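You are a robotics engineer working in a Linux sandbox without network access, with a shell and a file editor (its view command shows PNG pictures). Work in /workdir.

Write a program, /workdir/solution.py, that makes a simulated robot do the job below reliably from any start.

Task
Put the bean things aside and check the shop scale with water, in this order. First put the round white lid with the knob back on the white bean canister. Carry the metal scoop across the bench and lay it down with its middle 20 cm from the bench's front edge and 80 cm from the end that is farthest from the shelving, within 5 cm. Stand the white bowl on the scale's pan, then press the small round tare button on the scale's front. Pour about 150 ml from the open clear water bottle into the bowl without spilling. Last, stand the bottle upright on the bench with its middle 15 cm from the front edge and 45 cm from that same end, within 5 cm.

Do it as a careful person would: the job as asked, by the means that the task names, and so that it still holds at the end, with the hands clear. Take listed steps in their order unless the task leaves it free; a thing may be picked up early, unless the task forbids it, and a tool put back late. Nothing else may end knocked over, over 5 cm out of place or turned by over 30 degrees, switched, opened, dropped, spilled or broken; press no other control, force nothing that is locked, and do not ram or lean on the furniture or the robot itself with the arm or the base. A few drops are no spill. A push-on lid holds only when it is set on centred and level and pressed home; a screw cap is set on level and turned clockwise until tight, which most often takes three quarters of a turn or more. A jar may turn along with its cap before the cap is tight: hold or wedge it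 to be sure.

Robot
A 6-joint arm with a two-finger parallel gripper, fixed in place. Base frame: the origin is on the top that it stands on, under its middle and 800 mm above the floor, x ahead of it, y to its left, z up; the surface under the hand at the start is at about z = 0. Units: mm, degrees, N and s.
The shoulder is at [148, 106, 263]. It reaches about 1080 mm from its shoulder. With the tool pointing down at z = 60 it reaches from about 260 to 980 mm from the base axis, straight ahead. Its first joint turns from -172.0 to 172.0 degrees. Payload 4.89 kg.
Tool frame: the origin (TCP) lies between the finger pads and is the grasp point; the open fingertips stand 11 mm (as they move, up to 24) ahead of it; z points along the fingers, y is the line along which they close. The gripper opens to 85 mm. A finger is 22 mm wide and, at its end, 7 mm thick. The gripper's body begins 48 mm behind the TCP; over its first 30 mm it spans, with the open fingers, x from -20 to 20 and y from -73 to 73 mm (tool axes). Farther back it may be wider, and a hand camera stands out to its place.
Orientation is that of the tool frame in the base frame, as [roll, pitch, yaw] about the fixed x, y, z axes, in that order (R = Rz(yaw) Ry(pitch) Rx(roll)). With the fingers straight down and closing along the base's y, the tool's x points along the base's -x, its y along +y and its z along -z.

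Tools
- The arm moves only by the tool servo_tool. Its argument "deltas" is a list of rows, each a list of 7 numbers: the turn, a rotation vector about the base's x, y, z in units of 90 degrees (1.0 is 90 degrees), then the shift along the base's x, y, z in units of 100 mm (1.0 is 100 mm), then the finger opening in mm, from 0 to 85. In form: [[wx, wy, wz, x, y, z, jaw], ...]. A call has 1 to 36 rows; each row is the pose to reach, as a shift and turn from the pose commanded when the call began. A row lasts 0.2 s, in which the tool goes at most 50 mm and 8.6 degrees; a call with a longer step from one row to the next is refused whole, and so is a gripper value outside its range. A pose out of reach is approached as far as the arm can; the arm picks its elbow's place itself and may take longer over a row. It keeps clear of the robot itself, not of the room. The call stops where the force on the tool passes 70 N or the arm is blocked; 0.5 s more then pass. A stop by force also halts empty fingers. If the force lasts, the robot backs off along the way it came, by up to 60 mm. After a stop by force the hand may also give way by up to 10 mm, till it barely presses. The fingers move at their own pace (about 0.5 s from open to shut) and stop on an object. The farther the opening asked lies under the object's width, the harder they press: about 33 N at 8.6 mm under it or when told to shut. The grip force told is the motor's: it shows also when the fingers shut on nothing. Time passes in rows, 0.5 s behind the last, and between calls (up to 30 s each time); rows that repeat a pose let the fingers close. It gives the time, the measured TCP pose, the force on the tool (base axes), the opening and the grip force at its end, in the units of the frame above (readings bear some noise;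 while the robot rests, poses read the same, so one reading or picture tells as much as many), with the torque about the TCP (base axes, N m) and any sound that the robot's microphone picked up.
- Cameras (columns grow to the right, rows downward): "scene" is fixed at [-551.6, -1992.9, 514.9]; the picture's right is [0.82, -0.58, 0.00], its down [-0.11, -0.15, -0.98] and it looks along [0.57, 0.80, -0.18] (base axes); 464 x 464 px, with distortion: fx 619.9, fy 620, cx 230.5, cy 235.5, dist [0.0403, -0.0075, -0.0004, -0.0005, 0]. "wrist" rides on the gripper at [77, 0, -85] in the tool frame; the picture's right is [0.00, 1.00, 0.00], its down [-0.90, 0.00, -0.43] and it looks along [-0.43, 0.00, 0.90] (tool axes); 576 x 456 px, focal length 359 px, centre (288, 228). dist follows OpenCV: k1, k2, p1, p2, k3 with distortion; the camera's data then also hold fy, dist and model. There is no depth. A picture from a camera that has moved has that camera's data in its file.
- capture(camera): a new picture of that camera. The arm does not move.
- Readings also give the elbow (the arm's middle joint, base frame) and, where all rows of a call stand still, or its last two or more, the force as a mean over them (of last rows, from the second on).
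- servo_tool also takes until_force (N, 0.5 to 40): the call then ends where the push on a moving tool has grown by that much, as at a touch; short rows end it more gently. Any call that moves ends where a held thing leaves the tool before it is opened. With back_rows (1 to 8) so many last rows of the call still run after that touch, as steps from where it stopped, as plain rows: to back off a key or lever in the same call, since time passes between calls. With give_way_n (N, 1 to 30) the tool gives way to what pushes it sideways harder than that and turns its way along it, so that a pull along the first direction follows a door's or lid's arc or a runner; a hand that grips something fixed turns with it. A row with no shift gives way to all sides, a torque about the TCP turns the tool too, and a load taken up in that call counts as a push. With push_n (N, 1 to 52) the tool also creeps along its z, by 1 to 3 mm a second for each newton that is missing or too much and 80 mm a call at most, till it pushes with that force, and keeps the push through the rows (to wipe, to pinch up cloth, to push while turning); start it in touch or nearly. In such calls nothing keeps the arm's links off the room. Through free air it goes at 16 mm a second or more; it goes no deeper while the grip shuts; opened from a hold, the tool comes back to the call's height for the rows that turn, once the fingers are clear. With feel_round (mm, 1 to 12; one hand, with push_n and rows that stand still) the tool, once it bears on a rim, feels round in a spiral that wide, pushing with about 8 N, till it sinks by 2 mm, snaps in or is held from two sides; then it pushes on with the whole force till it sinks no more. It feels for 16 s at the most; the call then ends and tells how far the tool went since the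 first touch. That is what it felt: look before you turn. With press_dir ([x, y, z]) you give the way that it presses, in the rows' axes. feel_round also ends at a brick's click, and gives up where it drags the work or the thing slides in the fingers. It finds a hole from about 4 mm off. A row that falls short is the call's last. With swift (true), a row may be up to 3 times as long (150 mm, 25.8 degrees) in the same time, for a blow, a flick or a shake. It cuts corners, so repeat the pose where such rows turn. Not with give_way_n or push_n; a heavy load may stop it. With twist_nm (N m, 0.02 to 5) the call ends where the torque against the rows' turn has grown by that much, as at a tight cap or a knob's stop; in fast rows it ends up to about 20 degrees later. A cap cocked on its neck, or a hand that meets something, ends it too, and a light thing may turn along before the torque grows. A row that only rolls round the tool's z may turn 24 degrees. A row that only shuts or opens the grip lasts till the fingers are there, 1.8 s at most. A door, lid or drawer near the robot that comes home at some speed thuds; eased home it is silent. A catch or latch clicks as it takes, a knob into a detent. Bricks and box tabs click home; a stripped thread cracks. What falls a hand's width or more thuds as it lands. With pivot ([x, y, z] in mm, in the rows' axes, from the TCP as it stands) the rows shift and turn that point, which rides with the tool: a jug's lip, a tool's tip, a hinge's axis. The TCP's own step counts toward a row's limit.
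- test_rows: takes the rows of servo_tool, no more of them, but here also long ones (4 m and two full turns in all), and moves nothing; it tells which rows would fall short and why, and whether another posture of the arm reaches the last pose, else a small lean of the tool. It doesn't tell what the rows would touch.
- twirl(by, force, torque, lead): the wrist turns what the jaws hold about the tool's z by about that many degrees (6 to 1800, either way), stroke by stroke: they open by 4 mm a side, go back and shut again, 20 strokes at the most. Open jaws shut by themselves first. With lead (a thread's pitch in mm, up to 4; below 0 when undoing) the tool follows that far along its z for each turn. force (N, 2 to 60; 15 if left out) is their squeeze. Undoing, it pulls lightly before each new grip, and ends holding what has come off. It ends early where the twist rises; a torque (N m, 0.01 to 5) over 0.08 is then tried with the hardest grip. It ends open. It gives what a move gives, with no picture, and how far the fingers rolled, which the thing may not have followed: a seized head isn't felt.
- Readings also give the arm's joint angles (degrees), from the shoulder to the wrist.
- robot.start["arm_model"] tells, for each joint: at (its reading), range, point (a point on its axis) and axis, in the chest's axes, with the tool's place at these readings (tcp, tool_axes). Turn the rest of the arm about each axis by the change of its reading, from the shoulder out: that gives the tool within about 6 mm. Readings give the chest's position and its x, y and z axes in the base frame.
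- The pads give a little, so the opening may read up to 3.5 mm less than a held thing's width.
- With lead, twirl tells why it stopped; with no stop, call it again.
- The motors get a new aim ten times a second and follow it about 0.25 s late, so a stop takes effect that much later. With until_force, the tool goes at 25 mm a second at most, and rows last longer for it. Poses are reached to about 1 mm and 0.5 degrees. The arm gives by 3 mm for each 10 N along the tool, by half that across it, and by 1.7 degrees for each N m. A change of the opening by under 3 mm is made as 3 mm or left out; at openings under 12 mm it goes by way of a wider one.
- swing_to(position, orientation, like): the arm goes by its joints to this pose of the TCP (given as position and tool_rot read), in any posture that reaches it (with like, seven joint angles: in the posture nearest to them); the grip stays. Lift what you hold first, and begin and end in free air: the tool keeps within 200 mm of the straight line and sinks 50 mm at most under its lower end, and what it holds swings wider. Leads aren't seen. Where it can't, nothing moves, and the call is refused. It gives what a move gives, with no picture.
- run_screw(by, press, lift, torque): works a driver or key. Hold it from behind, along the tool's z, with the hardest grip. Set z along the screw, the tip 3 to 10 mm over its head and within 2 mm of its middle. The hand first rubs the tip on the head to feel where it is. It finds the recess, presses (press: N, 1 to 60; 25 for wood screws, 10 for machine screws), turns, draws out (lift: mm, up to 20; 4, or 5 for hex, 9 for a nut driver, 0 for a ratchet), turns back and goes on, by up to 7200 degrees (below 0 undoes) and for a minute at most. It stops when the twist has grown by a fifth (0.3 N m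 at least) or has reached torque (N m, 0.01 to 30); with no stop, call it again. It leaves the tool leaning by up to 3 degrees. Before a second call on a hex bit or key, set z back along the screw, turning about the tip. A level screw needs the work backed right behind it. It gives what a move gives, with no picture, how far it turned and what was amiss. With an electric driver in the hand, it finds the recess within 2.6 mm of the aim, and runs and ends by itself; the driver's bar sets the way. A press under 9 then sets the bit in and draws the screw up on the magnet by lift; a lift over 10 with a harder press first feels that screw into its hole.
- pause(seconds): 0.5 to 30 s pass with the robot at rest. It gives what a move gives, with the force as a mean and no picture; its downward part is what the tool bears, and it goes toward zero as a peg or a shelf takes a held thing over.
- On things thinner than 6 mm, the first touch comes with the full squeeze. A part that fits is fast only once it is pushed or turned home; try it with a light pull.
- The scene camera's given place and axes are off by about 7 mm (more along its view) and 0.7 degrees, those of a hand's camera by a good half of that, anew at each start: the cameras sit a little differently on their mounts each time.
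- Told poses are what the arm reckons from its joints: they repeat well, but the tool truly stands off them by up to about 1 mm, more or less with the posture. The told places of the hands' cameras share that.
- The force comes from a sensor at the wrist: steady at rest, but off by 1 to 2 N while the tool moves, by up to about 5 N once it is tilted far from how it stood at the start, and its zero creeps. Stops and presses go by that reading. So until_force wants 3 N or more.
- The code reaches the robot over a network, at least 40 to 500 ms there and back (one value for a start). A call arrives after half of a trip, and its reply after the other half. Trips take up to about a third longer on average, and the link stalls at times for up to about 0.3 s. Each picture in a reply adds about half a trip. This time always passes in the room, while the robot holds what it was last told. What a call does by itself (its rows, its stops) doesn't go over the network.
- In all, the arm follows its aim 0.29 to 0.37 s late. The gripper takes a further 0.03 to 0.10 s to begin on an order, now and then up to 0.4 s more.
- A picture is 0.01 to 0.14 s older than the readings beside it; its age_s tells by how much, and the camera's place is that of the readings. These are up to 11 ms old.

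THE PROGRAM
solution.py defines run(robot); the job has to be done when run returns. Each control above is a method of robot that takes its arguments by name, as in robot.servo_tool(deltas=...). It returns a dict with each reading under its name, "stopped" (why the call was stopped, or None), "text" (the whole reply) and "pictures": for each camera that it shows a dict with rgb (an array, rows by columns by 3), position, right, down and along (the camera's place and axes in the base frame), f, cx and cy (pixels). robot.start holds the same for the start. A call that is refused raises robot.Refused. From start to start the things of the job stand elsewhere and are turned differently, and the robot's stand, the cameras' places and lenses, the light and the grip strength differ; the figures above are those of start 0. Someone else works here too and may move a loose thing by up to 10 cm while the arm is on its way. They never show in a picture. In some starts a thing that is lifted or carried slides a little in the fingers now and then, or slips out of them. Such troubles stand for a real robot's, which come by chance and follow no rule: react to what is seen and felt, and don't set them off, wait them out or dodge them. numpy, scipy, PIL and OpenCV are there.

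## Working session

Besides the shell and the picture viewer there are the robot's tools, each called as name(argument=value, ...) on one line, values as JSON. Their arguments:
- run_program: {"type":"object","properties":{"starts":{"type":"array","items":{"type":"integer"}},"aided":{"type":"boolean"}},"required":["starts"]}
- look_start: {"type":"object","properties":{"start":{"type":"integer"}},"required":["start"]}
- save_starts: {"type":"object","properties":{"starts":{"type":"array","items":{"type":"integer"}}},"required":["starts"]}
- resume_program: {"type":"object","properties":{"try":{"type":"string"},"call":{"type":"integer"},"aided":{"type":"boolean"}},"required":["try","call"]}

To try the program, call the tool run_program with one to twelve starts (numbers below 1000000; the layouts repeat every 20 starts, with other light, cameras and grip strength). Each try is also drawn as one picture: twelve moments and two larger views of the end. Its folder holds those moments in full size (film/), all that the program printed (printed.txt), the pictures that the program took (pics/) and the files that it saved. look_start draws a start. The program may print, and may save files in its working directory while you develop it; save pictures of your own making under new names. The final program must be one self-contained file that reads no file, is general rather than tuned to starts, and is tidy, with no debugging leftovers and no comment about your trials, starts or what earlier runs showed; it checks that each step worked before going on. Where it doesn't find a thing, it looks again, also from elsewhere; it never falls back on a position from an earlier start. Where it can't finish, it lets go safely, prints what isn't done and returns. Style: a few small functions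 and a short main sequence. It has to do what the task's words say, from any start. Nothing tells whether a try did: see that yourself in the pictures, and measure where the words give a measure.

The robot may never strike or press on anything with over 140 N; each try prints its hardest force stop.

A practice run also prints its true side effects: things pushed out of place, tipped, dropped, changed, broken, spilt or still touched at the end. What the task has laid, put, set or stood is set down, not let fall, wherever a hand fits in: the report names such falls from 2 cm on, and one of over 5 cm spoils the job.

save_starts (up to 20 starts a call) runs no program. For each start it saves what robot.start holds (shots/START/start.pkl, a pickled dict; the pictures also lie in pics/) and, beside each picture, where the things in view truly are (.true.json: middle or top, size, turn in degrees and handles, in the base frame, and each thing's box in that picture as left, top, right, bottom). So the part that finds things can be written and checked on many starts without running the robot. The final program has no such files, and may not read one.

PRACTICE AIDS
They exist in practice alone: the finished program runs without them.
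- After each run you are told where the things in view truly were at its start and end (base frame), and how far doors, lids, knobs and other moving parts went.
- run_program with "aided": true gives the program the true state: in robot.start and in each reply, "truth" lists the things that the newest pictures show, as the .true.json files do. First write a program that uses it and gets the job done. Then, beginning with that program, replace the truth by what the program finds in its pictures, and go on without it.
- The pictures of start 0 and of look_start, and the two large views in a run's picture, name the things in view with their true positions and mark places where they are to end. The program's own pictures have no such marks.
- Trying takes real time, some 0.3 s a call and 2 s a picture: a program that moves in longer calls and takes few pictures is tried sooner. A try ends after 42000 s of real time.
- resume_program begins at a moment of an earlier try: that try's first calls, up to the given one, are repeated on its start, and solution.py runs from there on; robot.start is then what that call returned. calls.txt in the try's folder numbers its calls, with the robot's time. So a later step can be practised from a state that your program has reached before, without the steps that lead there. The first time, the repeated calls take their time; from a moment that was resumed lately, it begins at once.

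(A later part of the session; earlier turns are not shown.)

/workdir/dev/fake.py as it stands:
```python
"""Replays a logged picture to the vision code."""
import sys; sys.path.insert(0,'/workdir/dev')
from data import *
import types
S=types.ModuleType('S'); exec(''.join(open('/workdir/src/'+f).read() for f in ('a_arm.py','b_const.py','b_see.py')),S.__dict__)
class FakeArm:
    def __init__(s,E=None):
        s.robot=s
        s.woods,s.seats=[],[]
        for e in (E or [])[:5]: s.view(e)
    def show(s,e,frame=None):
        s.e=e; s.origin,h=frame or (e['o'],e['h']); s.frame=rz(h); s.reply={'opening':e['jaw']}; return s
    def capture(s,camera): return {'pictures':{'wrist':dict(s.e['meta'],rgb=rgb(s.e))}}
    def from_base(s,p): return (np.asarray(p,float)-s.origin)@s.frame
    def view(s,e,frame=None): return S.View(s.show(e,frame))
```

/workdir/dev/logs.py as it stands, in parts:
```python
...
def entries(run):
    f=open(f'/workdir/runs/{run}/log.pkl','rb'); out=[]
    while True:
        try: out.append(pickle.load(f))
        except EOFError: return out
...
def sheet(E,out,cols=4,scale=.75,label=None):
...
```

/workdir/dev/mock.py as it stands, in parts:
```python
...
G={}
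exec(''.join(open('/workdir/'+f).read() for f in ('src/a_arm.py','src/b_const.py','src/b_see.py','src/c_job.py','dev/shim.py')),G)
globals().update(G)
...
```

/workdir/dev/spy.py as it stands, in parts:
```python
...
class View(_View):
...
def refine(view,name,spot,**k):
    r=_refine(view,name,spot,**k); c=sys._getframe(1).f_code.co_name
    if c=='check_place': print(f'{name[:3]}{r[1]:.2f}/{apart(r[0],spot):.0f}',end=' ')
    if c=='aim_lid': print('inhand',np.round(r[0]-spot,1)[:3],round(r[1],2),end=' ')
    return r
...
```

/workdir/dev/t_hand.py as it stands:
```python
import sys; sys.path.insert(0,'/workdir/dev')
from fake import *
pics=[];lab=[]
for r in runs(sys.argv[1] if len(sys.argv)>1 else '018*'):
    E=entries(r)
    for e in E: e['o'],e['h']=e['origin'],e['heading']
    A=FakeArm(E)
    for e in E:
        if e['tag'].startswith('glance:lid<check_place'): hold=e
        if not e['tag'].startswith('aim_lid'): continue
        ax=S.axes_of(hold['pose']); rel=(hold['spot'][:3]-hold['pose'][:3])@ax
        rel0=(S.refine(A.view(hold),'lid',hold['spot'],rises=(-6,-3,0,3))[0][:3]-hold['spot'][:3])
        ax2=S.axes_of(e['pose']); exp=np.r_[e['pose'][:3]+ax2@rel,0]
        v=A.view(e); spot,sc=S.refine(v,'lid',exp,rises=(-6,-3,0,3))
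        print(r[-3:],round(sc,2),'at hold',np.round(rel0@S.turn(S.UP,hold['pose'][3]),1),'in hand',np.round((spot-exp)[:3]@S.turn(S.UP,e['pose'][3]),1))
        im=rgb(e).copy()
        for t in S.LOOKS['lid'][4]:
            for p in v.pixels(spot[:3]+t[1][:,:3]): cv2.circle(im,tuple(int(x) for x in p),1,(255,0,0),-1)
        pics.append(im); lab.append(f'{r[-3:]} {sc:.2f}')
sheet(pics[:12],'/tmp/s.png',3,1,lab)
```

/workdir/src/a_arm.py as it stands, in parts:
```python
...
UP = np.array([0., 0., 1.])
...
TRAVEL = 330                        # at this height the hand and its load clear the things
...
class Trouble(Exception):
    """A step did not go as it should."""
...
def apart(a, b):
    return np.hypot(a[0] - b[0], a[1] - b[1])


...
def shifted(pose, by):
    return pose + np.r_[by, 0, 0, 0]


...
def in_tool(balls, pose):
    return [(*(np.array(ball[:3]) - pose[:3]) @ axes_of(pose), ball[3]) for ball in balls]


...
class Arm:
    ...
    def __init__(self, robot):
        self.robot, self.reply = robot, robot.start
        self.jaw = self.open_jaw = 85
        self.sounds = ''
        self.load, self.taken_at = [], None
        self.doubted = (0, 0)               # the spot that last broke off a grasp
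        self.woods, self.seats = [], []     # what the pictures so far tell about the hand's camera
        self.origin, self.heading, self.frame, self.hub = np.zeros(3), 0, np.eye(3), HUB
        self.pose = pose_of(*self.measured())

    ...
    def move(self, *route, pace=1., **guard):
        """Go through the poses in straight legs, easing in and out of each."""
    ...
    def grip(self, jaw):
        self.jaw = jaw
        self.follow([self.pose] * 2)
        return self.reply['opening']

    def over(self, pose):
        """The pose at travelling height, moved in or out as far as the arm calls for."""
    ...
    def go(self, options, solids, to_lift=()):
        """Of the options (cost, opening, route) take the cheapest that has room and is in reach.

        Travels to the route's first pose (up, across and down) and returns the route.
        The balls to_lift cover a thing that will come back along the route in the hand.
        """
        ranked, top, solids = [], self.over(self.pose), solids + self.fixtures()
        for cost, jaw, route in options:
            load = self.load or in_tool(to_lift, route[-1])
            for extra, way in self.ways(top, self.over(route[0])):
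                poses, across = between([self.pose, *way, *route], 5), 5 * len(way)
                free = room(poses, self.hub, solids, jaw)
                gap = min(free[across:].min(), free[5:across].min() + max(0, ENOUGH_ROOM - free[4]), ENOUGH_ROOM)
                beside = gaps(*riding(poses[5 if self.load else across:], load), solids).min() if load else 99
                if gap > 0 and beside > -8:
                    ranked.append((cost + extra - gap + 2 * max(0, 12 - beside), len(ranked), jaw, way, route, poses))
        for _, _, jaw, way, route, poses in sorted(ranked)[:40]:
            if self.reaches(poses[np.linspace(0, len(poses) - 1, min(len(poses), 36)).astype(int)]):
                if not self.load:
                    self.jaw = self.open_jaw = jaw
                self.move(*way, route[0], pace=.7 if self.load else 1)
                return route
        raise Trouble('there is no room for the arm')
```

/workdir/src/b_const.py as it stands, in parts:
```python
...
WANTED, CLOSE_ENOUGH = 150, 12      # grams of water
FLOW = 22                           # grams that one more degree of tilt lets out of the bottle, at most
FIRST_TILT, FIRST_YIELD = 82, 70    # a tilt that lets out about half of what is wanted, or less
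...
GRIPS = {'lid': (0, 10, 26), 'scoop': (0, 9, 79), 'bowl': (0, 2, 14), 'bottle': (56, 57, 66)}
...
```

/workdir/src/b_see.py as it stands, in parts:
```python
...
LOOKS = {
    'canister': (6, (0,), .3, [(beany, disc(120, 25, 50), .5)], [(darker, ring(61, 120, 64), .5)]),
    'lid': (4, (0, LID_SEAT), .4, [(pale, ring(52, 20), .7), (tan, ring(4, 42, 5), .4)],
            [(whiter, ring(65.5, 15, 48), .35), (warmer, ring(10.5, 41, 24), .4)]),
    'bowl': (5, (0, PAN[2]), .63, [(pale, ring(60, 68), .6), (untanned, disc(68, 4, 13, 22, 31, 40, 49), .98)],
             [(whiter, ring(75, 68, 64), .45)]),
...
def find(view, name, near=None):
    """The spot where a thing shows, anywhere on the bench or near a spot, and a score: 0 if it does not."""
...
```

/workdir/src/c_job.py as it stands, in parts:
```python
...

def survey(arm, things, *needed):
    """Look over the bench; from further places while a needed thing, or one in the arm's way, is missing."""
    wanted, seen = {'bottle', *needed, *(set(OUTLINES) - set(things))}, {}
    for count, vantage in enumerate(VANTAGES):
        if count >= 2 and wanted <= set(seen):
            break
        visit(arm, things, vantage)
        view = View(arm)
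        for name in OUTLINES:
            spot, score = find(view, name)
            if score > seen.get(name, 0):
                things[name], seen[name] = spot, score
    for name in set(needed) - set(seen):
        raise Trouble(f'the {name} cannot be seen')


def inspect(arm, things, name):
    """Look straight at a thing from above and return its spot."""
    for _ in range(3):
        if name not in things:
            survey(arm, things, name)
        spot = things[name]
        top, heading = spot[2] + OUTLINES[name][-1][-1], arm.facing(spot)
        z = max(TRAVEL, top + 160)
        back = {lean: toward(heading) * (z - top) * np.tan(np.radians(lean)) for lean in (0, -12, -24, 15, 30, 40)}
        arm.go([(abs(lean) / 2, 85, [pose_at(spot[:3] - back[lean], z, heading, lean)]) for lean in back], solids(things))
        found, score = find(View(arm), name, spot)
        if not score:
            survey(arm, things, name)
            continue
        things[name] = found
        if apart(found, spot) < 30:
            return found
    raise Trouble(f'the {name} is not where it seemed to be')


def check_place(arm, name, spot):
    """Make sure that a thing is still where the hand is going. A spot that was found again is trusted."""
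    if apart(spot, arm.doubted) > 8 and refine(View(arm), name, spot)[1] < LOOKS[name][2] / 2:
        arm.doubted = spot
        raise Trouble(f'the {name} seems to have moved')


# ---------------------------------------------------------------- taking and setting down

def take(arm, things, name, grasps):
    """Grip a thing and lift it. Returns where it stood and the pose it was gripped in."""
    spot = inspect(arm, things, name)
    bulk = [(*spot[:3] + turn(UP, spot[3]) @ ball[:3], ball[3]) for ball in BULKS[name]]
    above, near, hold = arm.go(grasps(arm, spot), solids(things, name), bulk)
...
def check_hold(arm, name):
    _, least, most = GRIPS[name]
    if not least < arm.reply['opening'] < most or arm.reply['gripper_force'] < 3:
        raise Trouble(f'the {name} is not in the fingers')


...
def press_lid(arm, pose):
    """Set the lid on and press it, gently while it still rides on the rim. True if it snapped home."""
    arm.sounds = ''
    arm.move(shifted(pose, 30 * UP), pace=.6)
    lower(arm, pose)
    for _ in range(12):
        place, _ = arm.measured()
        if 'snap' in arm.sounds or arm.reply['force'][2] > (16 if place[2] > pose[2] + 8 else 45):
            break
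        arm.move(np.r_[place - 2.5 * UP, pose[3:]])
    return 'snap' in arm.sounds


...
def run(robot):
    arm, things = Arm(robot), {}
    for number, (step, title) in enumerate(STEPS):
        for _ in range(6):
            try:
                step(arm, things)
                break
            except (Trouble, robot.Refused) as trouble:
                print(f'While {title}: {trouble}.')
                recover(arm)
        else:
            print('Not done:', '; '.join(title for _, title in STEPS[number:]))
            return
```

run_program(starts=[240,243,245,251,252,257])

```text
start 240: the program ran to its end; ended at 357 s after 192 calls; force stops 0; side effects: none; picture: runs/021_start240/film.png
truly, at the start (base frame, mm): bean canister middle [410.0, -274.0, 60.0], turned -51.0 degrees; flour scoop middle [388.0, -814.0, 21.0], turned 100.0 degrees; packing bench top top [267.0, -256.0, 0.0], turned -45.0 degrees; cereal bowl middle [532.0, -400.0, 34.0], turned 41.0 degrees; shop scale pan top [859.0, -527.0, 105.0], turned -45.0 degrees; shop scale tare button middle [786.0, -685.0, 64.0], slid to -0.0 (shut 0.0, open 2.0); water bottle middle [270.0, -608.0, 107.0], turned 47.0 degrees; price checker switch middle [595.0, -145.0, 284.0], turned to -7.0 degrees (shut -7.0, open 7.0); lid middle [728.0, -290.0, 59.0], turned 45.0 degrees; food box middle [728.0, -290.0, 30.0], turned 45.0 degrees; lid middle [299.0, -143.0, 22.0], turned -45.0 degrees; rubber stamp middle [438.0, -537.0, 39.0], turned -45.0 degrees; plastic bag middle [432.0, 7.0, 12.0], its own corners [[510.0, -166.0, 20.0], [614.0, -46.0, 24.0], [316.0, 189.0, 11.0], [232.0, 103.0, 18.0]], 68% lying open
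truly, at the end (base frame, mm): bean canister middle [410.0, -274.0, 60.0], turned -51.0 degrees; flour scoop middle [107.0, -414.0, 21.0], turned 97.0 degrees; packing bench top top [267.0, -256.0, 0.0], turned -45.0 degrees; cereal bowl middle [841.0, -523.0, 139.0], turned 35.0 degrees; shop scale tare button middle [786.0, -685.0, 64.0], slid to -0.0 (shut 0.0, open 2.0); water bottle middle [327.0, -691.0, 107.0], turned 44.0 degrees; rubber stamp middle [438.0, -537.0, 39.0], turned -45.0 degrees; ink pad middle [537.0, -622.0, 8.0], turned -45.0 degrees
truly, parts that move: shop scale tare button slides from 0 (shut) to 2 (open) mm: -0 at the start, -0 to 1.3 on the way, -0 at the end; price checker switch turns from -7 (shut) to 7 (open) degrees: -7 at the start, -7 to -7 on the way, -7 at the end; left packing bench drawer slides from 0 (shut) to 620 (open) mm: 0 at the start, 0 to 0 on the way, 0 at the end; right packing bench drawer slides from 0 (shut) to 620 (open) mm: 0 at the start, 0 to 0 on the way, 0 at the end; top steel chest drawer slides from 0 (shut) to 455 (open) mm: 0 at the start, 0 to 0 on the way, 0 at the end
lid0.99/3 lid0.99/4 lid0.95/4 inhand [ 0.5 -2.5 -2.2] 0.61 touch 23.1
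sco0.39/3 sco0.50/3 sco0.49/5 While carrying the scoop across: stopped in row 28: the held thing left the tool; the commanded pose is now the measured one.
sco0.56/3 sco0.41/8 sco0.22/3 touch -0.3
bow0.92/2 bow0.70/2 bow0.74/4 touch 8.6
0 g 0 g bot0.26/5 bot0.36/14 bot0.36/14 tilt 82.0 jaw 59.7 9.0 65 g tilt 85.9 jaw 59.2 8.9 140 g touch 0.9
The scale shows 140 g.

start 243: the program ran to its end; ended at 410 s after 189 calls; force stops 0; side effects: none; picture: runs/021_start243/film.png
truly, at the start (base frame, mm): bean canister middle [494.0, 142.0, 60.0], turned 55.0 degrees; flour scoop middle [742.0, -209.0, 21.0], turned 17.0 degrees; cereal bowl middle [710.0, 180.0, 34.0], turned 0.0 degrees; shop scale pan top [980.0, 285.0, 105.0], turned 0.0 degrees; shop scale tare button middle [1040.0, 121.0, 64.0], slid to -0.0 (shut 0.0, open 2.0); water bottle middle [542.0, -305.0, 107.0], turned -12.0 degrees
truly, at the end (base frame, mm): bean canister middle [494.0, 142.0, 60.0], turned 55.0 degrees; flour scoop middle [366.0, -150.0, 21.0], turned -25.0 degrees; packing bench top top [370.0, 57.0, 0.0], turned 0.0 degrees; cereal bowl middle [966.0, 278.0, 139.0], turned 4.0 degrees; shop scale pan top [980.0, 285.0, 105.0], turned 0.0 degrees; shop scale tare button middle [1040.0, 121.0, 64.0], slid to -0.0 (shut 0.0, open 2.0); water bottle middle [720.0, -198.0, 107.0], turned -62.0 degrees; rubber stamp middle [690.0, -20.0, 39.0], turned 0.0 degrees; ink pad middle [820.0, -10.0, 8.0], turned 0.0 degrees
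truly, parts that move: shop scale tare button slides from 0 (shut) to 2 (open) mm: -0 at the start, -0 to 1.8 on the way, -0 at the end; price checker switch turns from -7 (shut) to 7 (open) degrees: -7 at the start, -7 to -7 on the way, -7 at the end; left packing bench drawer slides from 0 (shut) to 620 (open) mm: 0 at the start, 0 to 0 on the way, 0 at the end; right packing bench drawer slides from 0 (shut) to 620 (open) mm: 0 at the start, 0 to 0 on the way, 0 at the end; top steel chest drawer slides from 0 (shut) to 455 (open) mm: 0 at the start, 0 to 0 on the way, 0 at the end
lid0.99/1 lid0.97/1 lid0.84/2 inhand [ 0.5  2.  -2.2] 0.52 touch 21.8
sco0.55/1 sco0.53/2 sco0.62/0 While carrying the scoop across: stopped in row 5: the held thing left the tool; the commanded pose is now the measured one.
sco0.54/0 sco0.54/1 sco0.64/2 touch 0.5
bow1.00/1 bow0.93/1 bow0.89/1 touch 0.3
0 g 0 g bot0.29/1 bot0.36/14 bot0.36/14 tilt 82.0 jaw 58.0 10.3 65 g tilt 85.9 jaw 58.0 9.4 140 g touch 4.6
The scale shows 140 g.

start 245: the program ran to its end; ended at 337 s after 175 calls; force stops 0; side effects: none; picture: runs/021_start245/film.png
truly, at the start (base frame, mm): bean canister middle [382.0, -278.0, 60.0], turned 36.0 degrees; flour scoop middle [437.0, -913.0, 21.0], turned 103.0 degrees; packing bench top top [267.0, -256.0, 0.0], turned -45.0 degrees; cereal bowl middle [592.0, -423.0, 34.0], turned -55.0 degrees; shop scale pan top [859.0, -526.0, 105.0], turned -45.0 degrees; shop scale tare button middle [786.0, -685.0, 64.0], slid to -0.0 (shut 0.0, open 2.0); water bottle middle [343.0, -415.0, 107.0], turned -43.0 degrees
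truly, at the end (base frame, mm): bean canister middle [381.0, -279.0, 60.0], turned 36.0 degrees; flour scoop middle [114.0, -406.0, 21.0], turned 53.0 degrees; packing bench top top [267.0, -256.0, 0.0], turned -45.0 degrees; cereal bowl middle [843.0, -523.0, 139.0], turned -65.0 degrees; shop scale tare button middle [786.0, -685.0, 64.0], slid to -0.0 (shut 0.0, open 2.0); water bottle middle [325.0, -687.0, 107.0], turned -131.0 degrees; rubber stamp middle [439.0, -537.0, 39.0], turned -45.0 degrees; ink pad middle [537.0, -622.0, 8.0], turned -45.0 degrees
truly, parts that move: shop scale tare button slides from 0 (shut) to 2 (open) mm: -0 at the start, -0 to 1.7 on the way, -0 at the end; price checker switch turns from -7 (shut) to 7 (open) degrees: -7 at the start, -7 to -7 on the way, -7 at the end; left packing bench drawer slides from 0 (shut) to 620 (open) mm: 0 at the start, 0 to 0 on the way, 0 at the end; right packing bench drawer slides from 0 (shut) to 620 (open) mm: 0 at the start, 0 to 0 on the way, 0 at the end; top steel chest drawer slides from 0 (shut) to 455 (open) mm: 0 at the start, 0 to 0 on the way, 0 at the end
lid0.99/2 lid0.99/2 lid0.98/3 inhand [0.5 0.  0. ] 0.88 touch 1.8
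sco0.39/5 sco0.35/5 sco0.48/6 touch 0.2
bow1.00/1 bow0.10/4 While standing the bowl on the scale: the bowl seems to have moved.
bow0.99/1 bow0.94/2 bow0.87/2 touch 2.0
0 g 0 g bot0.06/1 bot0.36/14 bot0.36/14 tilt 82.0 jaw 59.2 9.4 80 g tilt 85.2 jaw 59.2 9.0 150 g touch 0.9
The scale shows 150 g.

start 251: the program ran to its end; ended at 312 s after 161 calls; force stops 0; side effects: none; picture: runs/021_start251/film.png
truly, at the start (base frame, mm): bean canister middle [529.0, 146.0, 60.0], turned 44.0 degrees; flour scoop middle [786.0, -223.0, 21.0], turned 12.0 degrees; packing bench top top [370.0, 57.0, 0.0], turned 0.0 degrees; cereal bowl middle [710.0, 180.0, 34.0], turned 0.0 degrees; shop scale pan top [980.0, 285.0, 105.0], turned 0.0 degrees; shop scale tare button middle [1040.0, 121.0, 64.0], slid to -0.0 (shut 0.0, open 2.0); water bottle middle [573.0, -254.0, 107.0], turned -47.0 degrees; price checker switch middle [523.0, 369.0, 284.0], turned to -7.0 degrees (shut -7.0, open 7.0); plastic bag middle [301.0, 361.0, 12.0], its own corners [[478.0, 293.0, 20.0], [467.0, 452.0, 24.0], [89.0, 407.0, 11.0], [92.0, 287.0, 18.0]], 68% lying open; lid middle [313.0, 160.0, 22.0], turned 0.0 degrees
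truly, at the end (base frame, mm): bean canister middle [529.0, 146.0, 60.0], turned 44.0 degrees; flour scoop middle [368.0, -158.0, 21.0], turned -26.0 degrees; packing bench top top [370.0, 57.0, 0.0], turned 0.0 degrees; cereal bowl middle [967.0, 276.0, 139.0], turned -13.0 degrees; shop scale tare button middle [1040.0, 121.0, 64.0], slid to -0.0 (shut 0.0, open 2.0); water bottle middle [722.0, -201.0, 107.0], turned 5.0 degrees; rubber stamp middle [690.0, -20.0, 39.0], turned 0.0 degrees; ink pad middle [820.0, -10.0, 8.0], turned 0.0 degrees
truly, parts that move: shop scale tare button slides from 0 (shut) to 2 (open) mm: -0 at the start, -0 to 1.1 on the way, -0 at the end; price checker switch turns from -7 (shut) to 7 (open) degrees: -7 at the start, -7 to -7 on the way, -7 at the end; left packing bench drawer slides from 0 (shut) to 620 (open) mm: 0 at the start, 0 to 0 on the way, 0 at the end; right packing bench drawer slides from 0 (shut) to 620 (open) mm: 0 at the start, 0 to 0 on the way, 0 at the end; top steel chest drawer slides from 0 (shut) to 455 (open) mm: 0 at the start, 0 to 0 on the way, 0 at the end
lid0.99/0 lid0.98/0 lid0.88/0 inhand [ 0.  -1.  -1.5] 0.65 touch -0.1
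sco0.55/1 sco0.57/1 sco0.68/2 touch -1.7
bow0.99/2 bow0.93/2 bow0.85/2 touch 0.3
0 g 0 g bot0.37/2 bot0.36/14 bot0.36/14 tilt 82.0 jaw 58.4 10.0 80 g tilt 85.2 jaw 58.4 9.1 155 g touch 0.2
The scale shows 155 g.

start 252: the program ran to its end; ended at 703 s after 346 calls; force stops 0; side effects: none; picture: runs/021_start252/film.png
truly, at the start (base frame, mm): bean canister middle [501.0, -225.0, 60.0], turned -163.0 degrees; flour scoop middle [367.0, -724.0, 21.0], turned 147.0 degrees; packing bench top top [302.0, -221.0, 0.0], turned -45.0 degrees; cereal bowl middle [629.0, -375.0, 34.0], turned -45.0 degrees; shop scale pan top [895.0, -491.0, 105.0], turned -45.0 degrees; shop scale tare button middle [822.0, -649.0, 64.0], slid to -0.0 (shut 0.0, open 2.0); water bottle middle [395.0, -433.0, 107.0], turned 74.0 degrees; price checker switch middle [630.0, -109.0, 284.0], turned to -7.0 degrees (shut -7.0, open 7.0); plastic bag middle [468.0, 43.0, 12.0], its own corners [[545.0, -131.0, 20.0], [650.0, -10.0, 24.0], [351.0, 225.0, 11.0], [267.0, 138.0, 18.0]], 68% lying open; lid middle [334.0, -108.0, 22.0], turned -45.0 degrees
truly, at the end (base frame, mm): bean canister middle [501.0, -225.0, 60.0], turned -163.0 degrees; flour scoop middle [167.0, -371.0, 21.0], turned 76.0 degrees; packing bench top top [302.0, -221.0, 0.0], turned -45.0 degrees; cereal bowl middle [881.0, -489.0, 139.0], turned -57.0 degrees; shop scale tare button middle [822.0, -649.0, 64.0], slid to -0.0 (shut 0.0, open 2.0); water bottle middle [395.0, -433.0, 107.0], turned 74.0 degrees
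truly, parts that move: shop scale tare button slides from 0 (shut) to 2 (open) mm: -0 at the start, -0 to 1.2 on the way, -0 at the end; price checker switch turns from -7 (shut) to 7 (open) degrees: -7 at the start, -7 to -7 on the way, -7 at the end; right packing bench drawer slides from 0 (shut) to 620 (open) mm: 0 at the start, 0 to 0 on the way, 0 at the end; top steel chest drawer slides from 0 (shut) to 455 (open) mm: 0 at the start, 0 to 0 on the way, 0 at the end
lid0.98/1 lid0.96/2 lid0.82/2 inhand [-2.  -0.5 -1.5] 0.61 touch 0.9
sco0.39/2 sco0.52/2 sco0.53/2 While carrying the scoop across: stopped in row 10: the held thing left the tool; the commanded pose is now the measured one.
sco0.39/2 sco0.51/3 sco0.51/4 touch -0.9
bow0.99/3 bow0.90/2 bow0.85/3 touch 0.3
0 g While pouring the water and standing the bottle down: the bowl is not where it seemed to be.
While pouring the water and standing the bottle down: the bowl cannot be seen.
While pouring the water and standing the bottle down: the bowl is not where it seemed to be.
While pouring the water and standing the bottle down: the bowl is not where it seemed to be.
While pouring the water and standing the bottle down: the bowl is not where it seemed to be.
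While pouring the water and standing the bottle down: the bowl cannot be seen.
Not done: pouring the water and standing the bottle down

start 257: the program ran to its end; ended at 363 s after 164 calls; force stops 0; side effects: none; picture: runs/021_start257/film.png
truly, at the start (base frame, mm): bean canister middle [478.0, -198.0, 60.0], turned 38.0 degrees; flour scoop middle [483.0, -830.0, 21.0], turned 174.0 degrees; packing bench top top [302.0, -221.0, 0.0], turned -45.0 degrees; cereal bowl middle [629.0, -375.0, 34.0], turned -45.0 degrees; shop scale pan top [895.0, -491.0, 105.0], turned -45.0 degrees; shop scale tare button middle [822.0, -649.0, 64.0], slid to -0.0 (shut 0.0, open 2.0); water bottle middle [345.0, -500.0, 107.0], turned 125.0 degrees; rubber stamp middle [474.0, -502.0, 39.0], turned -45.0 degrees; ink pad middle [573.0, -587.0, 8.0], turned -45.0 degrees; price checker switch middle [630.0, -109.0, 284.0], turned to -7.0 degrees (shut -7.0, open 7.0)
truly, at the end (base frame, mm): bean canister middle [478.0, -198.0, 60.0], turned 38.0 degrees; flour scoop middle [157.0, -379.0, 21.0], turned 60.0 degrees; packing bench top top [302.0, -221.0, 0.0], turned -45.0 degrees; cereal bowl middle [880.0, -489.0, 139.0], turned -28.0 degrees; water bottle middle [373.0, -666.0, 107.0], turned 41.0 degrees; rubber stamp middle [474.0, -502.0, 39.0], turned -45.0 degrees; ink pad middle [573.0, -587.0, 8.0], turned -45.0 degrees
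truly, parts that move: shop scale tare button slides from 0 (shut) to 2 (open) mm: -0 at the start, -0 to 0.9 on the way, -0 at the end; price checker switch turns from -7 (shut) to 7 (open) degrees: -7 at the start, -7 to -7 on the way, -7 at the end; left packing bench drawer slides from 0 (shut) to 620 (open) mm: 0 at the start, 0 to 0 on the way, 0 at the end; right packing bench drawer slides from 0 (shut) to 620 (open) mm: 0 at the start, 0 to 0 on the way, 0 at the end; top steel chest drawer slides from 0 (shut) to 455 (open) mm: 0 at the start, 0 to 0 on the way, 0 at the end
lid0.99/1 lid0.97/1 lid0.86/1 inhand [-0.5 -1.  -2.2] 0.62 touch -0.1
sco0.31/6 sco0.20/1 sco0.49/6 touch -1.0
bow1.00/2 bow0.94/2 bow0.90/2 touch 1.5
0 g 0 g bot0.43/3 bot0.36/14 bot0.36/14 tilt 82.0 jaw 58.0 8.0 55 g tilt 86.3 jaw 58.0 7.3 120 g tilt 87.7 jaw 58.0 7.3 145 g touch 22.7
The scale shows 145 g.
```

```bash
cd /workdir
python3 - <<'E'
import sys; sys.path.insert(0,'/workdir/dev')
from fake import *
E=entries('021_start252')
for e in E: e['o'],e['h']=e['origin'],e['heading']
A=FakeArm(E); out=[];lab=[]
for i,e in enumerate(E):
    if e['tag'].startswith('glance:bowl<inspect') or 'pour' in e['tag']:
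        v=A.view(e); f=S.find(v,'bowl',e['spot'] if 'glance' in e['tag'] else None)
        print(i,e['tag'][:40],np.round(e['pose']),None if e['spot'] is None else np.round(e['spot']),f)
        out.append(e); lab.append(f'{i} {f[1]:.2f}')
        if len(out)>=12: break
sheet(out,'/tmp/s.png',4,.75,lab)
E
```

```text
28 glance:bowl<inspect<take<place_bowl [-467.  528.  330.   12.    0.    0.] [-467.  528.    0.    0.] (array([-468.,  529.,    0.,    0.]), np.float64(0.9938393831253052))
32 glance:bowl<inspect<carry<place_bowl [-251.  619.  333.   15.   15.    0.] [-210.  630.  105.  -12.] (array([-211.5       ,  628.5       ,  105.        ,  -12.34885894]), np.float64(0.8358451724052429))
35 survey<pour [-795.  320.  560.    0.  -18.    0.] None (array([-643. ,  564.5,    0. ,    0. ]), np.float64(0.6778759592756848))
36 survey<pour [-475.  280.  480.    0.   -8.    0.] None (None, 0)
37 glance:bowl<inspect<pour [-642.  564.  330.   20.    0.    0.] [-642.  564.    0.    0.] (None, 0)
38 survey<inspect<pour [-795.  320.  560.    0.  -18.    0.] None (array([-643.5,  565. ,    0. ,    0. ]), np.float64(0.6855433444852839))
39 survey<inspect<pour [-475.  280.  480.    0.   -8.    0.] None (None, 0)
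40 glance:bowl<inspect<pour [-643.  565.  330.   20.    0.    0.] [-643.  565.    0.    0.] (None, 0)
41 survey<inspect<pour [-795.  320.  560.    0.  -18.    0.] None (None, 0)
42 survey<inspect<pour [-475.  280.  480.    0.   -8.    0.] None (None, 0)
43 glance:bowl<inspect<pour [-644.  566.  330.   20.    0.    0.] [-644.  566.    0.    0.] (None, 0)
44 survey<inspect<pour [-795.  320.  560.    0.  -18.    0.] None (array([-643.5,  565. ,    0. ,    0. ]), np.float64(0.6766787390458197))
```

View /tmp/s.png

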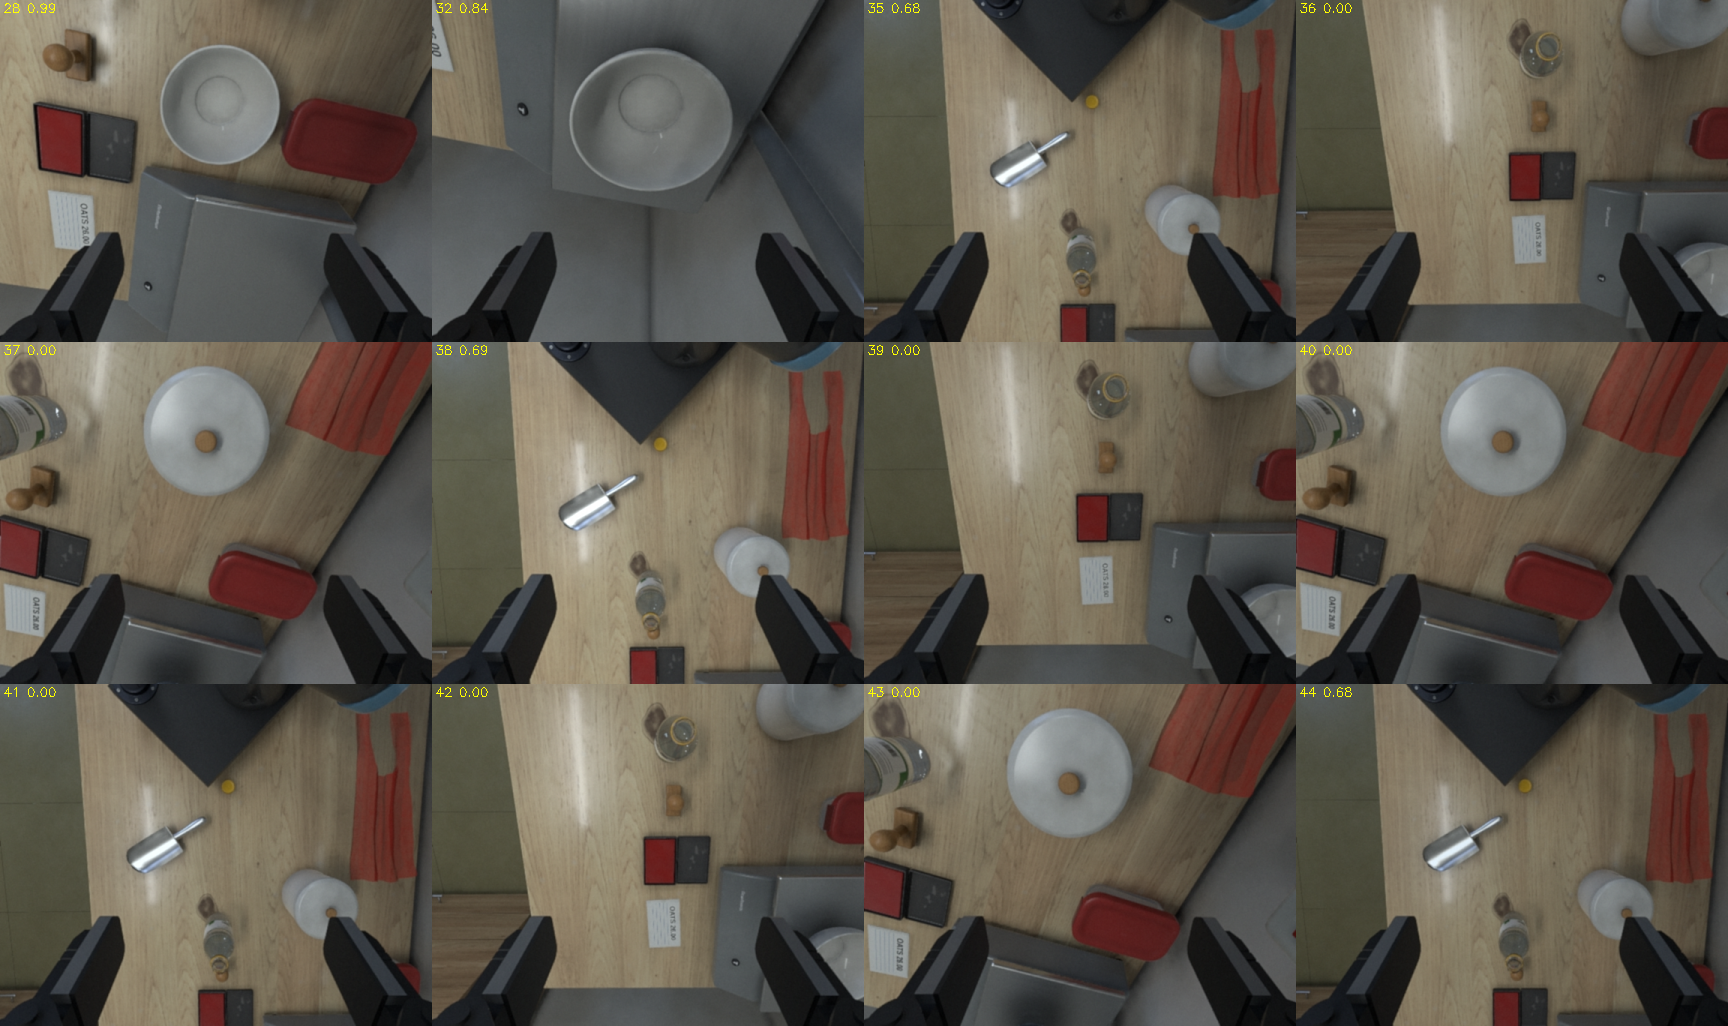

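```bash
cd /workdir; cat > dev/sub.py <<'E'
def sub(p,*pairs):
    p='/workdir/'+p; s=open(p).read()
    for a,b in pairs:
        assert a in s,(p,a); s=s.replace(a,b)
    open(p,'w').write(s)
E
python3 - <<'E'
import sys; sys.path.insert(0,'dev')
from sub import sub
sub('src/c_job.py',
('''            spot, score = find(view, name)
            if score > seen.get(name, 0):
                things[name], seen[name] = spot, score
''','''            spot, score = find(view, name, None if name in wanted else things[name])
            if score > seen.get(name, 0) and not mistaken(things, name, spot):
                things[name], seen[name] = spot, score
'''),
('''def survey(arm, things, *needed):''','''def mistaken(things, name, spot):
    """With its knob hidden, the lid looks like the bowl."""
    return name == 'bowl' and 'lid' in things and apart(spot, things['lid']) < 100


def survey(arm, things, *needed):'''),
('''    for _ in range(3):
        if name not in things:''','''    for higher in (0, 40, 80):
        if name not in things:'''),
("z = max(TRAVEL, top + 160)\n","z = max(TRAVEL, top + 160) + higher\n"))
E
cat runs/021_start240/calls.txt | sed -n 55,75p | tr '\n' ';'
```

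```text
55 74.5 s servo_tool;56 74.7 s capture;57 76.9 s test_rows;58 79.7 s servo_tool;59 79.8 s capture;60 80.4 s test_rows;61 83.8 s servo_tool;62 84.0 s capture;63 86.8 s servo_tool;64 87.0 s capture;65 89.5 s servo_tool;66 89.6 s capture;67 90.9 s servo_tool;68 92.3 s servo_tool;69 96.5 s servo_tool;70 97.1 s test_rows;71 103.3 s servo_tool;72 104.5 s servo_tool;73 105.7 s servo_tool;74 107.8 s servo_tool;75 108.0 s test_rows;
```

View /workdir/runs/021_start240/film.png

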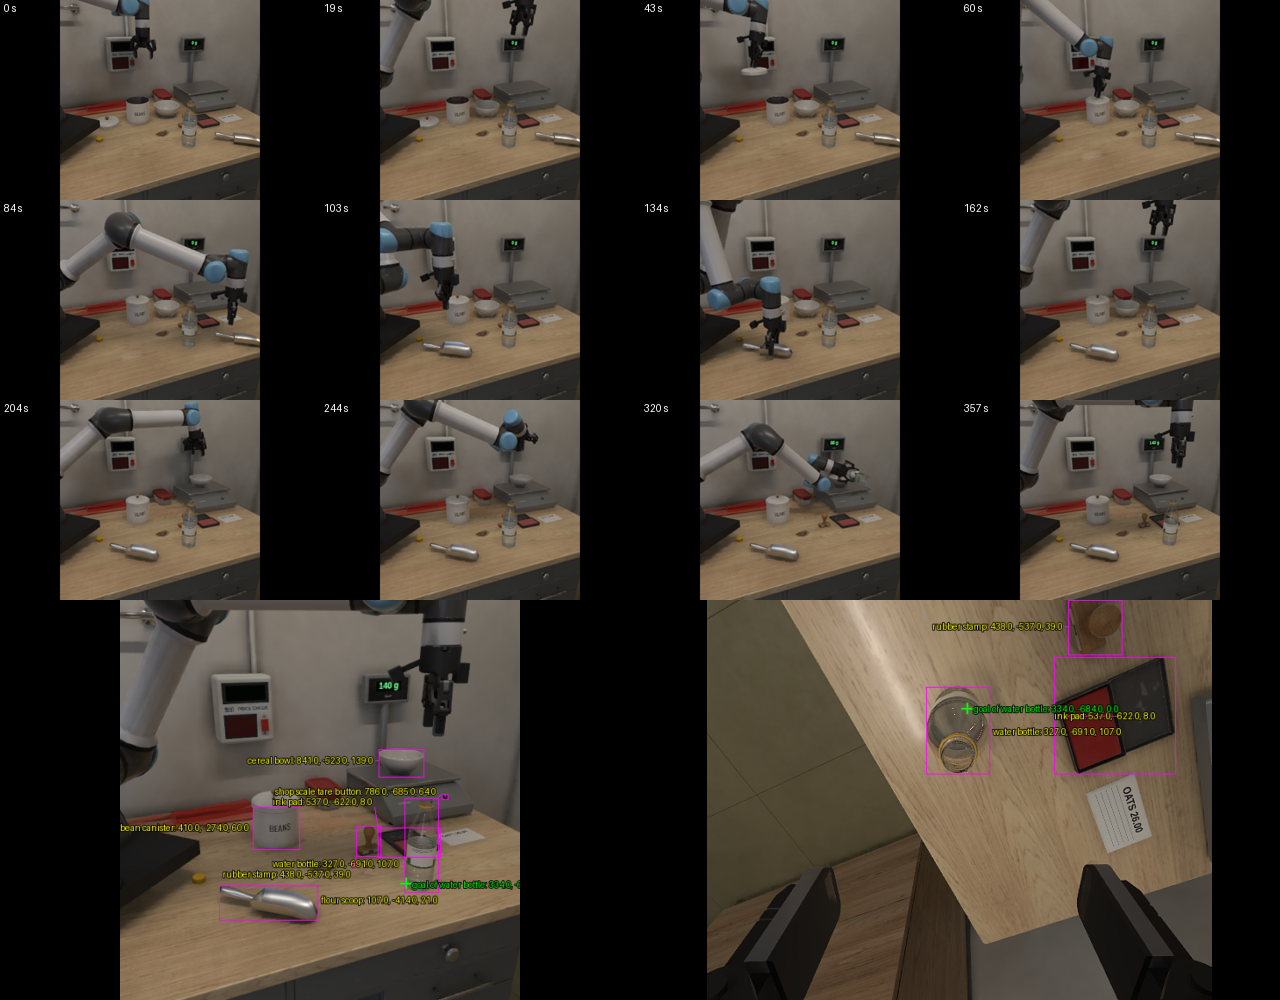

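```bash
cd /workdir; python3 dev/t_hand.py '021*'; sed -n 26,55p runs/021_start240/calls.txt | tr '\n' ';'; echo; sed -n 26,55p runs/021_start243/calls.txt | tr '\n' ';'; echo;  sed -n 26,55p runs/021_start251/calls.txt | tr '\n' ';'
```

```text
240 0.61 at hold [ 1.7  3.2 -2.2] in hand [ 0.2 -2.5 -2.2]
243 0.51 at hold [ 1.1 -1.9 -2.2] in hand [ 0.8  0.8 -2.3]
245 0.88 at hold [ 1.9  1.6 -2.2] in hand [ 0.5 -0.   0. ]
251 0.65 at hold [-0.4  0.3  0. ] in hand [-0.1 -0.5 -1.5]
252 0.61 at hold [-1.8 -0.3  0. ] in hand [-2.1  0.2 -1.5]
257 0.62 at hold [-0.5  1.3 -0.8] in hand [-0.8 -0.8 -2.2]
26 35.1 s servo_tool;27 35.3 s capture;28 37.2 s servo_tool;29 38.6 s servo_tool;30 42.5 s servo_tool;31 42.8 s test_rows;32 45.7 s servo_tool;33 45.9 s capture;34 49.0 s servo_tool;35 50.5 s servo_tool;36 51.4 s servo_tool;37 52.4 s servo_tool;38 53.4 s servo_tool;39 54.4 s servo_tool;40 55.3 s servo_tool;41 56.3 s servo_tool;42 57.3 s servo_tool;43 58.3 s servo_tool;44 59.2 s servo_tool;45 60.2 s servo_tool;46 61.4 s servo_tool;47 64.2 s servo_tool;48 64.3 s test_rows;49 65.7 s servo_tool;50 65.9 s capture;51 66.1 s test_rows;52 69.1 s servo_tool;53 69.3 s capture;54 71.4 s test_rows;55 74.5 s servo_tool;
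26 44.3 s servo_tool;27 46.0 s servo_tool;28 50.2 s servo_tool;29 50.8 s test_rows;30 54.2 s servo_tool;31 54.6 s capture;32 57.9 s servo_tool;33 59.9 s servo_tool;34 61.2 s servo_tool;35 62.5 s servo_tool;36 63.8 s servo_tool;37 65.0 s servo_tool;38 66.3 s servo_tool;39 67.6 s servo_tool;40 68.9 s servo_tool;41 70.2 s servo_tool;42 71.6 s servo_tool;43 72.9 s servo_tool;44 74.2 s servo_tool;45 75.7 s servo_tool;46 78.8 s servo_tool;47 79.3 s test_rows;48 81.2 s servo_tool;49 81.6 s capture;50 82.2 s test_rows;51 85.2 s servo_tool;52 85.6 s capture;53 87.9 s test_rows;54 91.4 s servo_tool;55 91.8 s capture;
26 35.0 s servo_tool;27 35.1 s capture;28 37.3 s servo_tool;29 37.4 s capture;30 38.6 s servo_tool;31 40.0 s servo_tool;32 44.0 s servo_tool;33 44.1 s test_rows;34 47.5 s servo_tool;35 47.6 s capture;36 50.5 s servo_tool;37 52.8 s servo_tool;38 54.0 s servo_tool;39 55.1 s servo_tool;40 57.9 s servo_tool;41 58.0 s test_rows;42 59.6 s servo_tool;43 59.8 s capture;44 60.0 s test_rows;45 62.9 s servo_tool;46 63.0 s capture;47 65.0 s test_rows;48 68.2 s servo_tool;49 68.3 s capture;50 70.7 s test_rows;51 73.0 s servo_tool;52 73.1 s capture;53 73.6 s test_rows;54 77.0 s servo_tool;55 77.1 s capture;
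```

View /tmp/s.png

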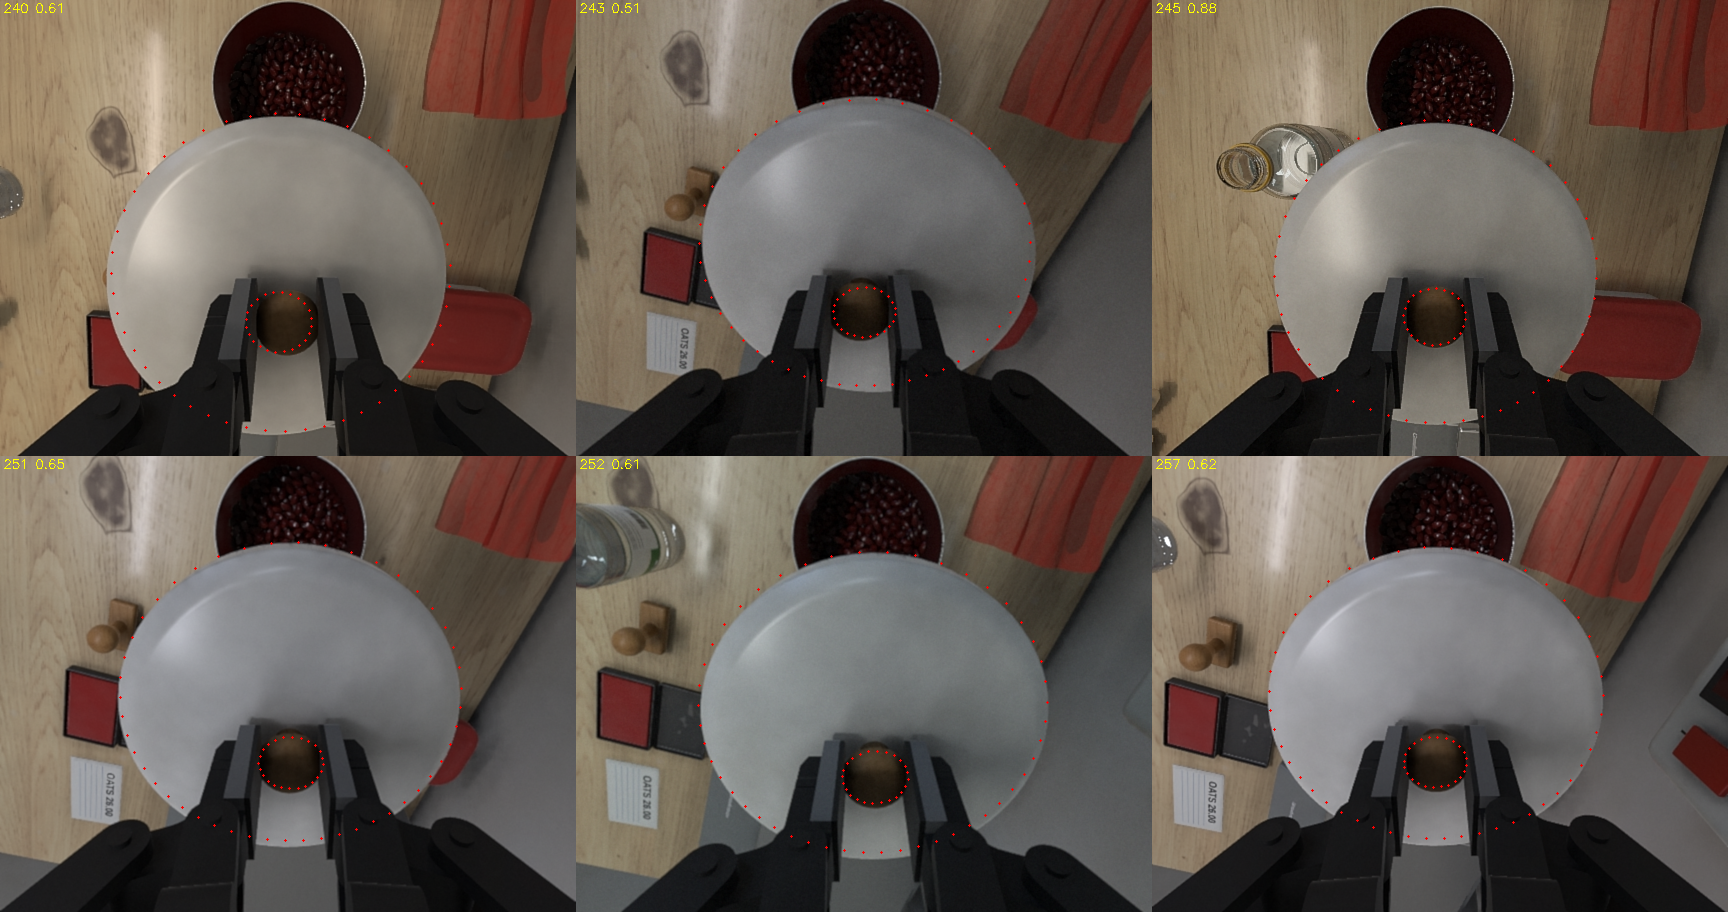

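```bash
cd /workdir; python3 - <<'E'
import sys; sys.path.insert(0,'dev')
from sub import sub
sub('src/c_job.py',
('''    """Make sure that a thing is still where the hand is going. A spot that was found again is trusted."""
    if apart(spot, arm.doubted) > 8 and refine(View(arm), name, spot)[1] < LOOKS[name][2] / 2:
        arm.doubted = spot
        raise Trouble(f'the {name} seems to have moved')
''','''    """How far a thing lies off its spot, seen from nearer. A spot that was found twice is not doubted."""
    found, score = refine(View(arm), name, spot)
    if score < LOOKS[name][2] / 2 and apart(spot, arm.doubted) > 8:
        arm.doubted = spot
        raise Trouble(f'the {name} seems to have moved')
    return (found - spot)[:3] * (score > .8)
'''),
('''        check_place(arm, name, spot)
        if arm.move(pose, until_force=7):
            raise Trouble(f'the hand touched something on its way to the {name}')
    check_place(arm, name, spot)
    arm.grip(GRIPS[name][0])
    check_hold(arm, name)
    arm.load, arm.taken_at = in_tool(bulk, hold), hold
    arm.move(shifted(hold, 15 * UP), pace=.2)
    check_hold(arm, name)
    arm.move(above, arm.over(above), pace=.6)
    check_hold(arm, name)
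    return spot, hold
''','''        offset = check_place(arm, name, spot)
        if arm.move(shifted(pose, offset), until_force=7):
            raise Trouble(f'the hand touched something on its way to the {name}')
    check_place(arm, name, spot)
    arm.grip(GRIPS[name][0])
    check_hold(arm, name)
    arm.load, arm.taken_at = in_tool(bulk, hold), arm.pose
    arm.move(shifted(arm.pose, 15 * UP), pace=.2)
    check_hold(arm, name)
    arm.move(above, arm.over(above), pace=.6)
    check_hold(arm, name)
    return spot + np.r_[offset, 0], arm.taken_at
'''),
("    for _ in range(12):\n","    for _ in range(20):\n"),
('''        for _ in range(6):
            try:
''','''        for whim in (0, 0, 4, 8, 12, 16):
            arm.whim = whim
            try:
'''))
sub('src/a_arm.py',
("        self.doubted = (0, 0)               # the spot that last broke off a grasp\n",
 "        self.doubted = (0, 0)               # the spot that last broke off a grasp\n        self.whim = 0                       # chance added to costs, so that a failing choice is not repeated\n"),
("""            load = self.load or in_tool(to_lift, route[-1])
""","""            cost, load = cost + self.whim * np.random.random(), self.load or in_tool(to_lift, route[-1])
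"""))
sub('src/b_const.py',("FLOW = 22                           # grams that one more degree of tilt lets out of the bottle, at most",
"FLOW = 21                           # grams that one more degree of tilt lets out of the bottle, roughly"))
E
cat dev/glyphs.py | head -50
```

```text
import sys,json; sys.path.insert(0,'/workdir/dev')
from fake import *
import collections
LAB={('108',40):10,('108',41):70,('108',42):130,('110',33):40,('110',34):120}
G=collections.defaultdict(list); V=[]
for r in runs():
    E=load(r); a=FakeArm(E); first=True
    for e in E:
        if e['tag'].startswith('read_scale'):
            V.append((a.view(e),330 if first else LAB.get((r[-3:],e['i']),0))); first=False
m=json.load(open('/workdir/runs/011_start0/pics/150_wrist.json')); import viz
st=pickle.load(open('/workdir/shots/0/start.pkl','rb'))
tr=[t for f in glob.glob('/workdir/shots/0/pics/*.true.json') for t in (lambda j: j if isinstance(j,list) else j.get('things',j.get('truth')))(json.load(open(f)))]
pan=[t for t in tr if t['name']=='shop scale pan'][0]; h=pan['yaw']; o=np.array([*pan['top'][:2],0])-rz(h)@[-190,633,0]
meta={k:np.array(m[k]) for k in ('position','right','down','along')}; meta.update(f=358.6,cx=288.,cy=228.)
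e=dict(meta=meta,png=cv2.imencode('.png',cv2.imread('/workdir/runs/011_start0/pics/150_wrist.png')[...,::-1])[1].tobytes(),o=o,h=h,jaw=56)
V.append((FakeArm().view(e),195))
D=np.array([-190,755,383.])
for v,g in V:
    B=S.signs_shown(v,D); t=f'{g}g'
    if len(B)!=len(t): print('count',g,len(B)); continue
    for b,c in zip(B,t): G[c].append((b-b.min())/(b.max()-b.min()))
M={c:np.mean(b,0).reshape(8,6) for c,b in G.items()}
M['6']=M['9'][::-1,::-1]; M['8']=np.maximum(M['3'],M['3'][:,::-1])
S.GLYPHS={c:' '.join(''.join(str(int(round(x*9))) for x in row) for row in M[c]) for c in sorted(M)}
open('/tmp/glyphs.txt','w').write('GLYPHS = {\n'+''.join(f"    '{c}': '{g}',\n" for c,g in S.GLYPHS.items())+'}\n'); print(open('/tmp/glyphs.txt').read())
print([(g,S.read_display(v,D)) for v,g in V if g!=S.read_display(v,D)])
for c in G:
    sc=np.array([[np.corrcoef(b,M[k].ravel())[0,1] for k in sorted(M)] for b in G[c]]); i=sorted(M).index(c); print(c,len(sc),sc[:,i].min().round(2),np.delete(sc,i,1).max().round(2),end=' | ')
```

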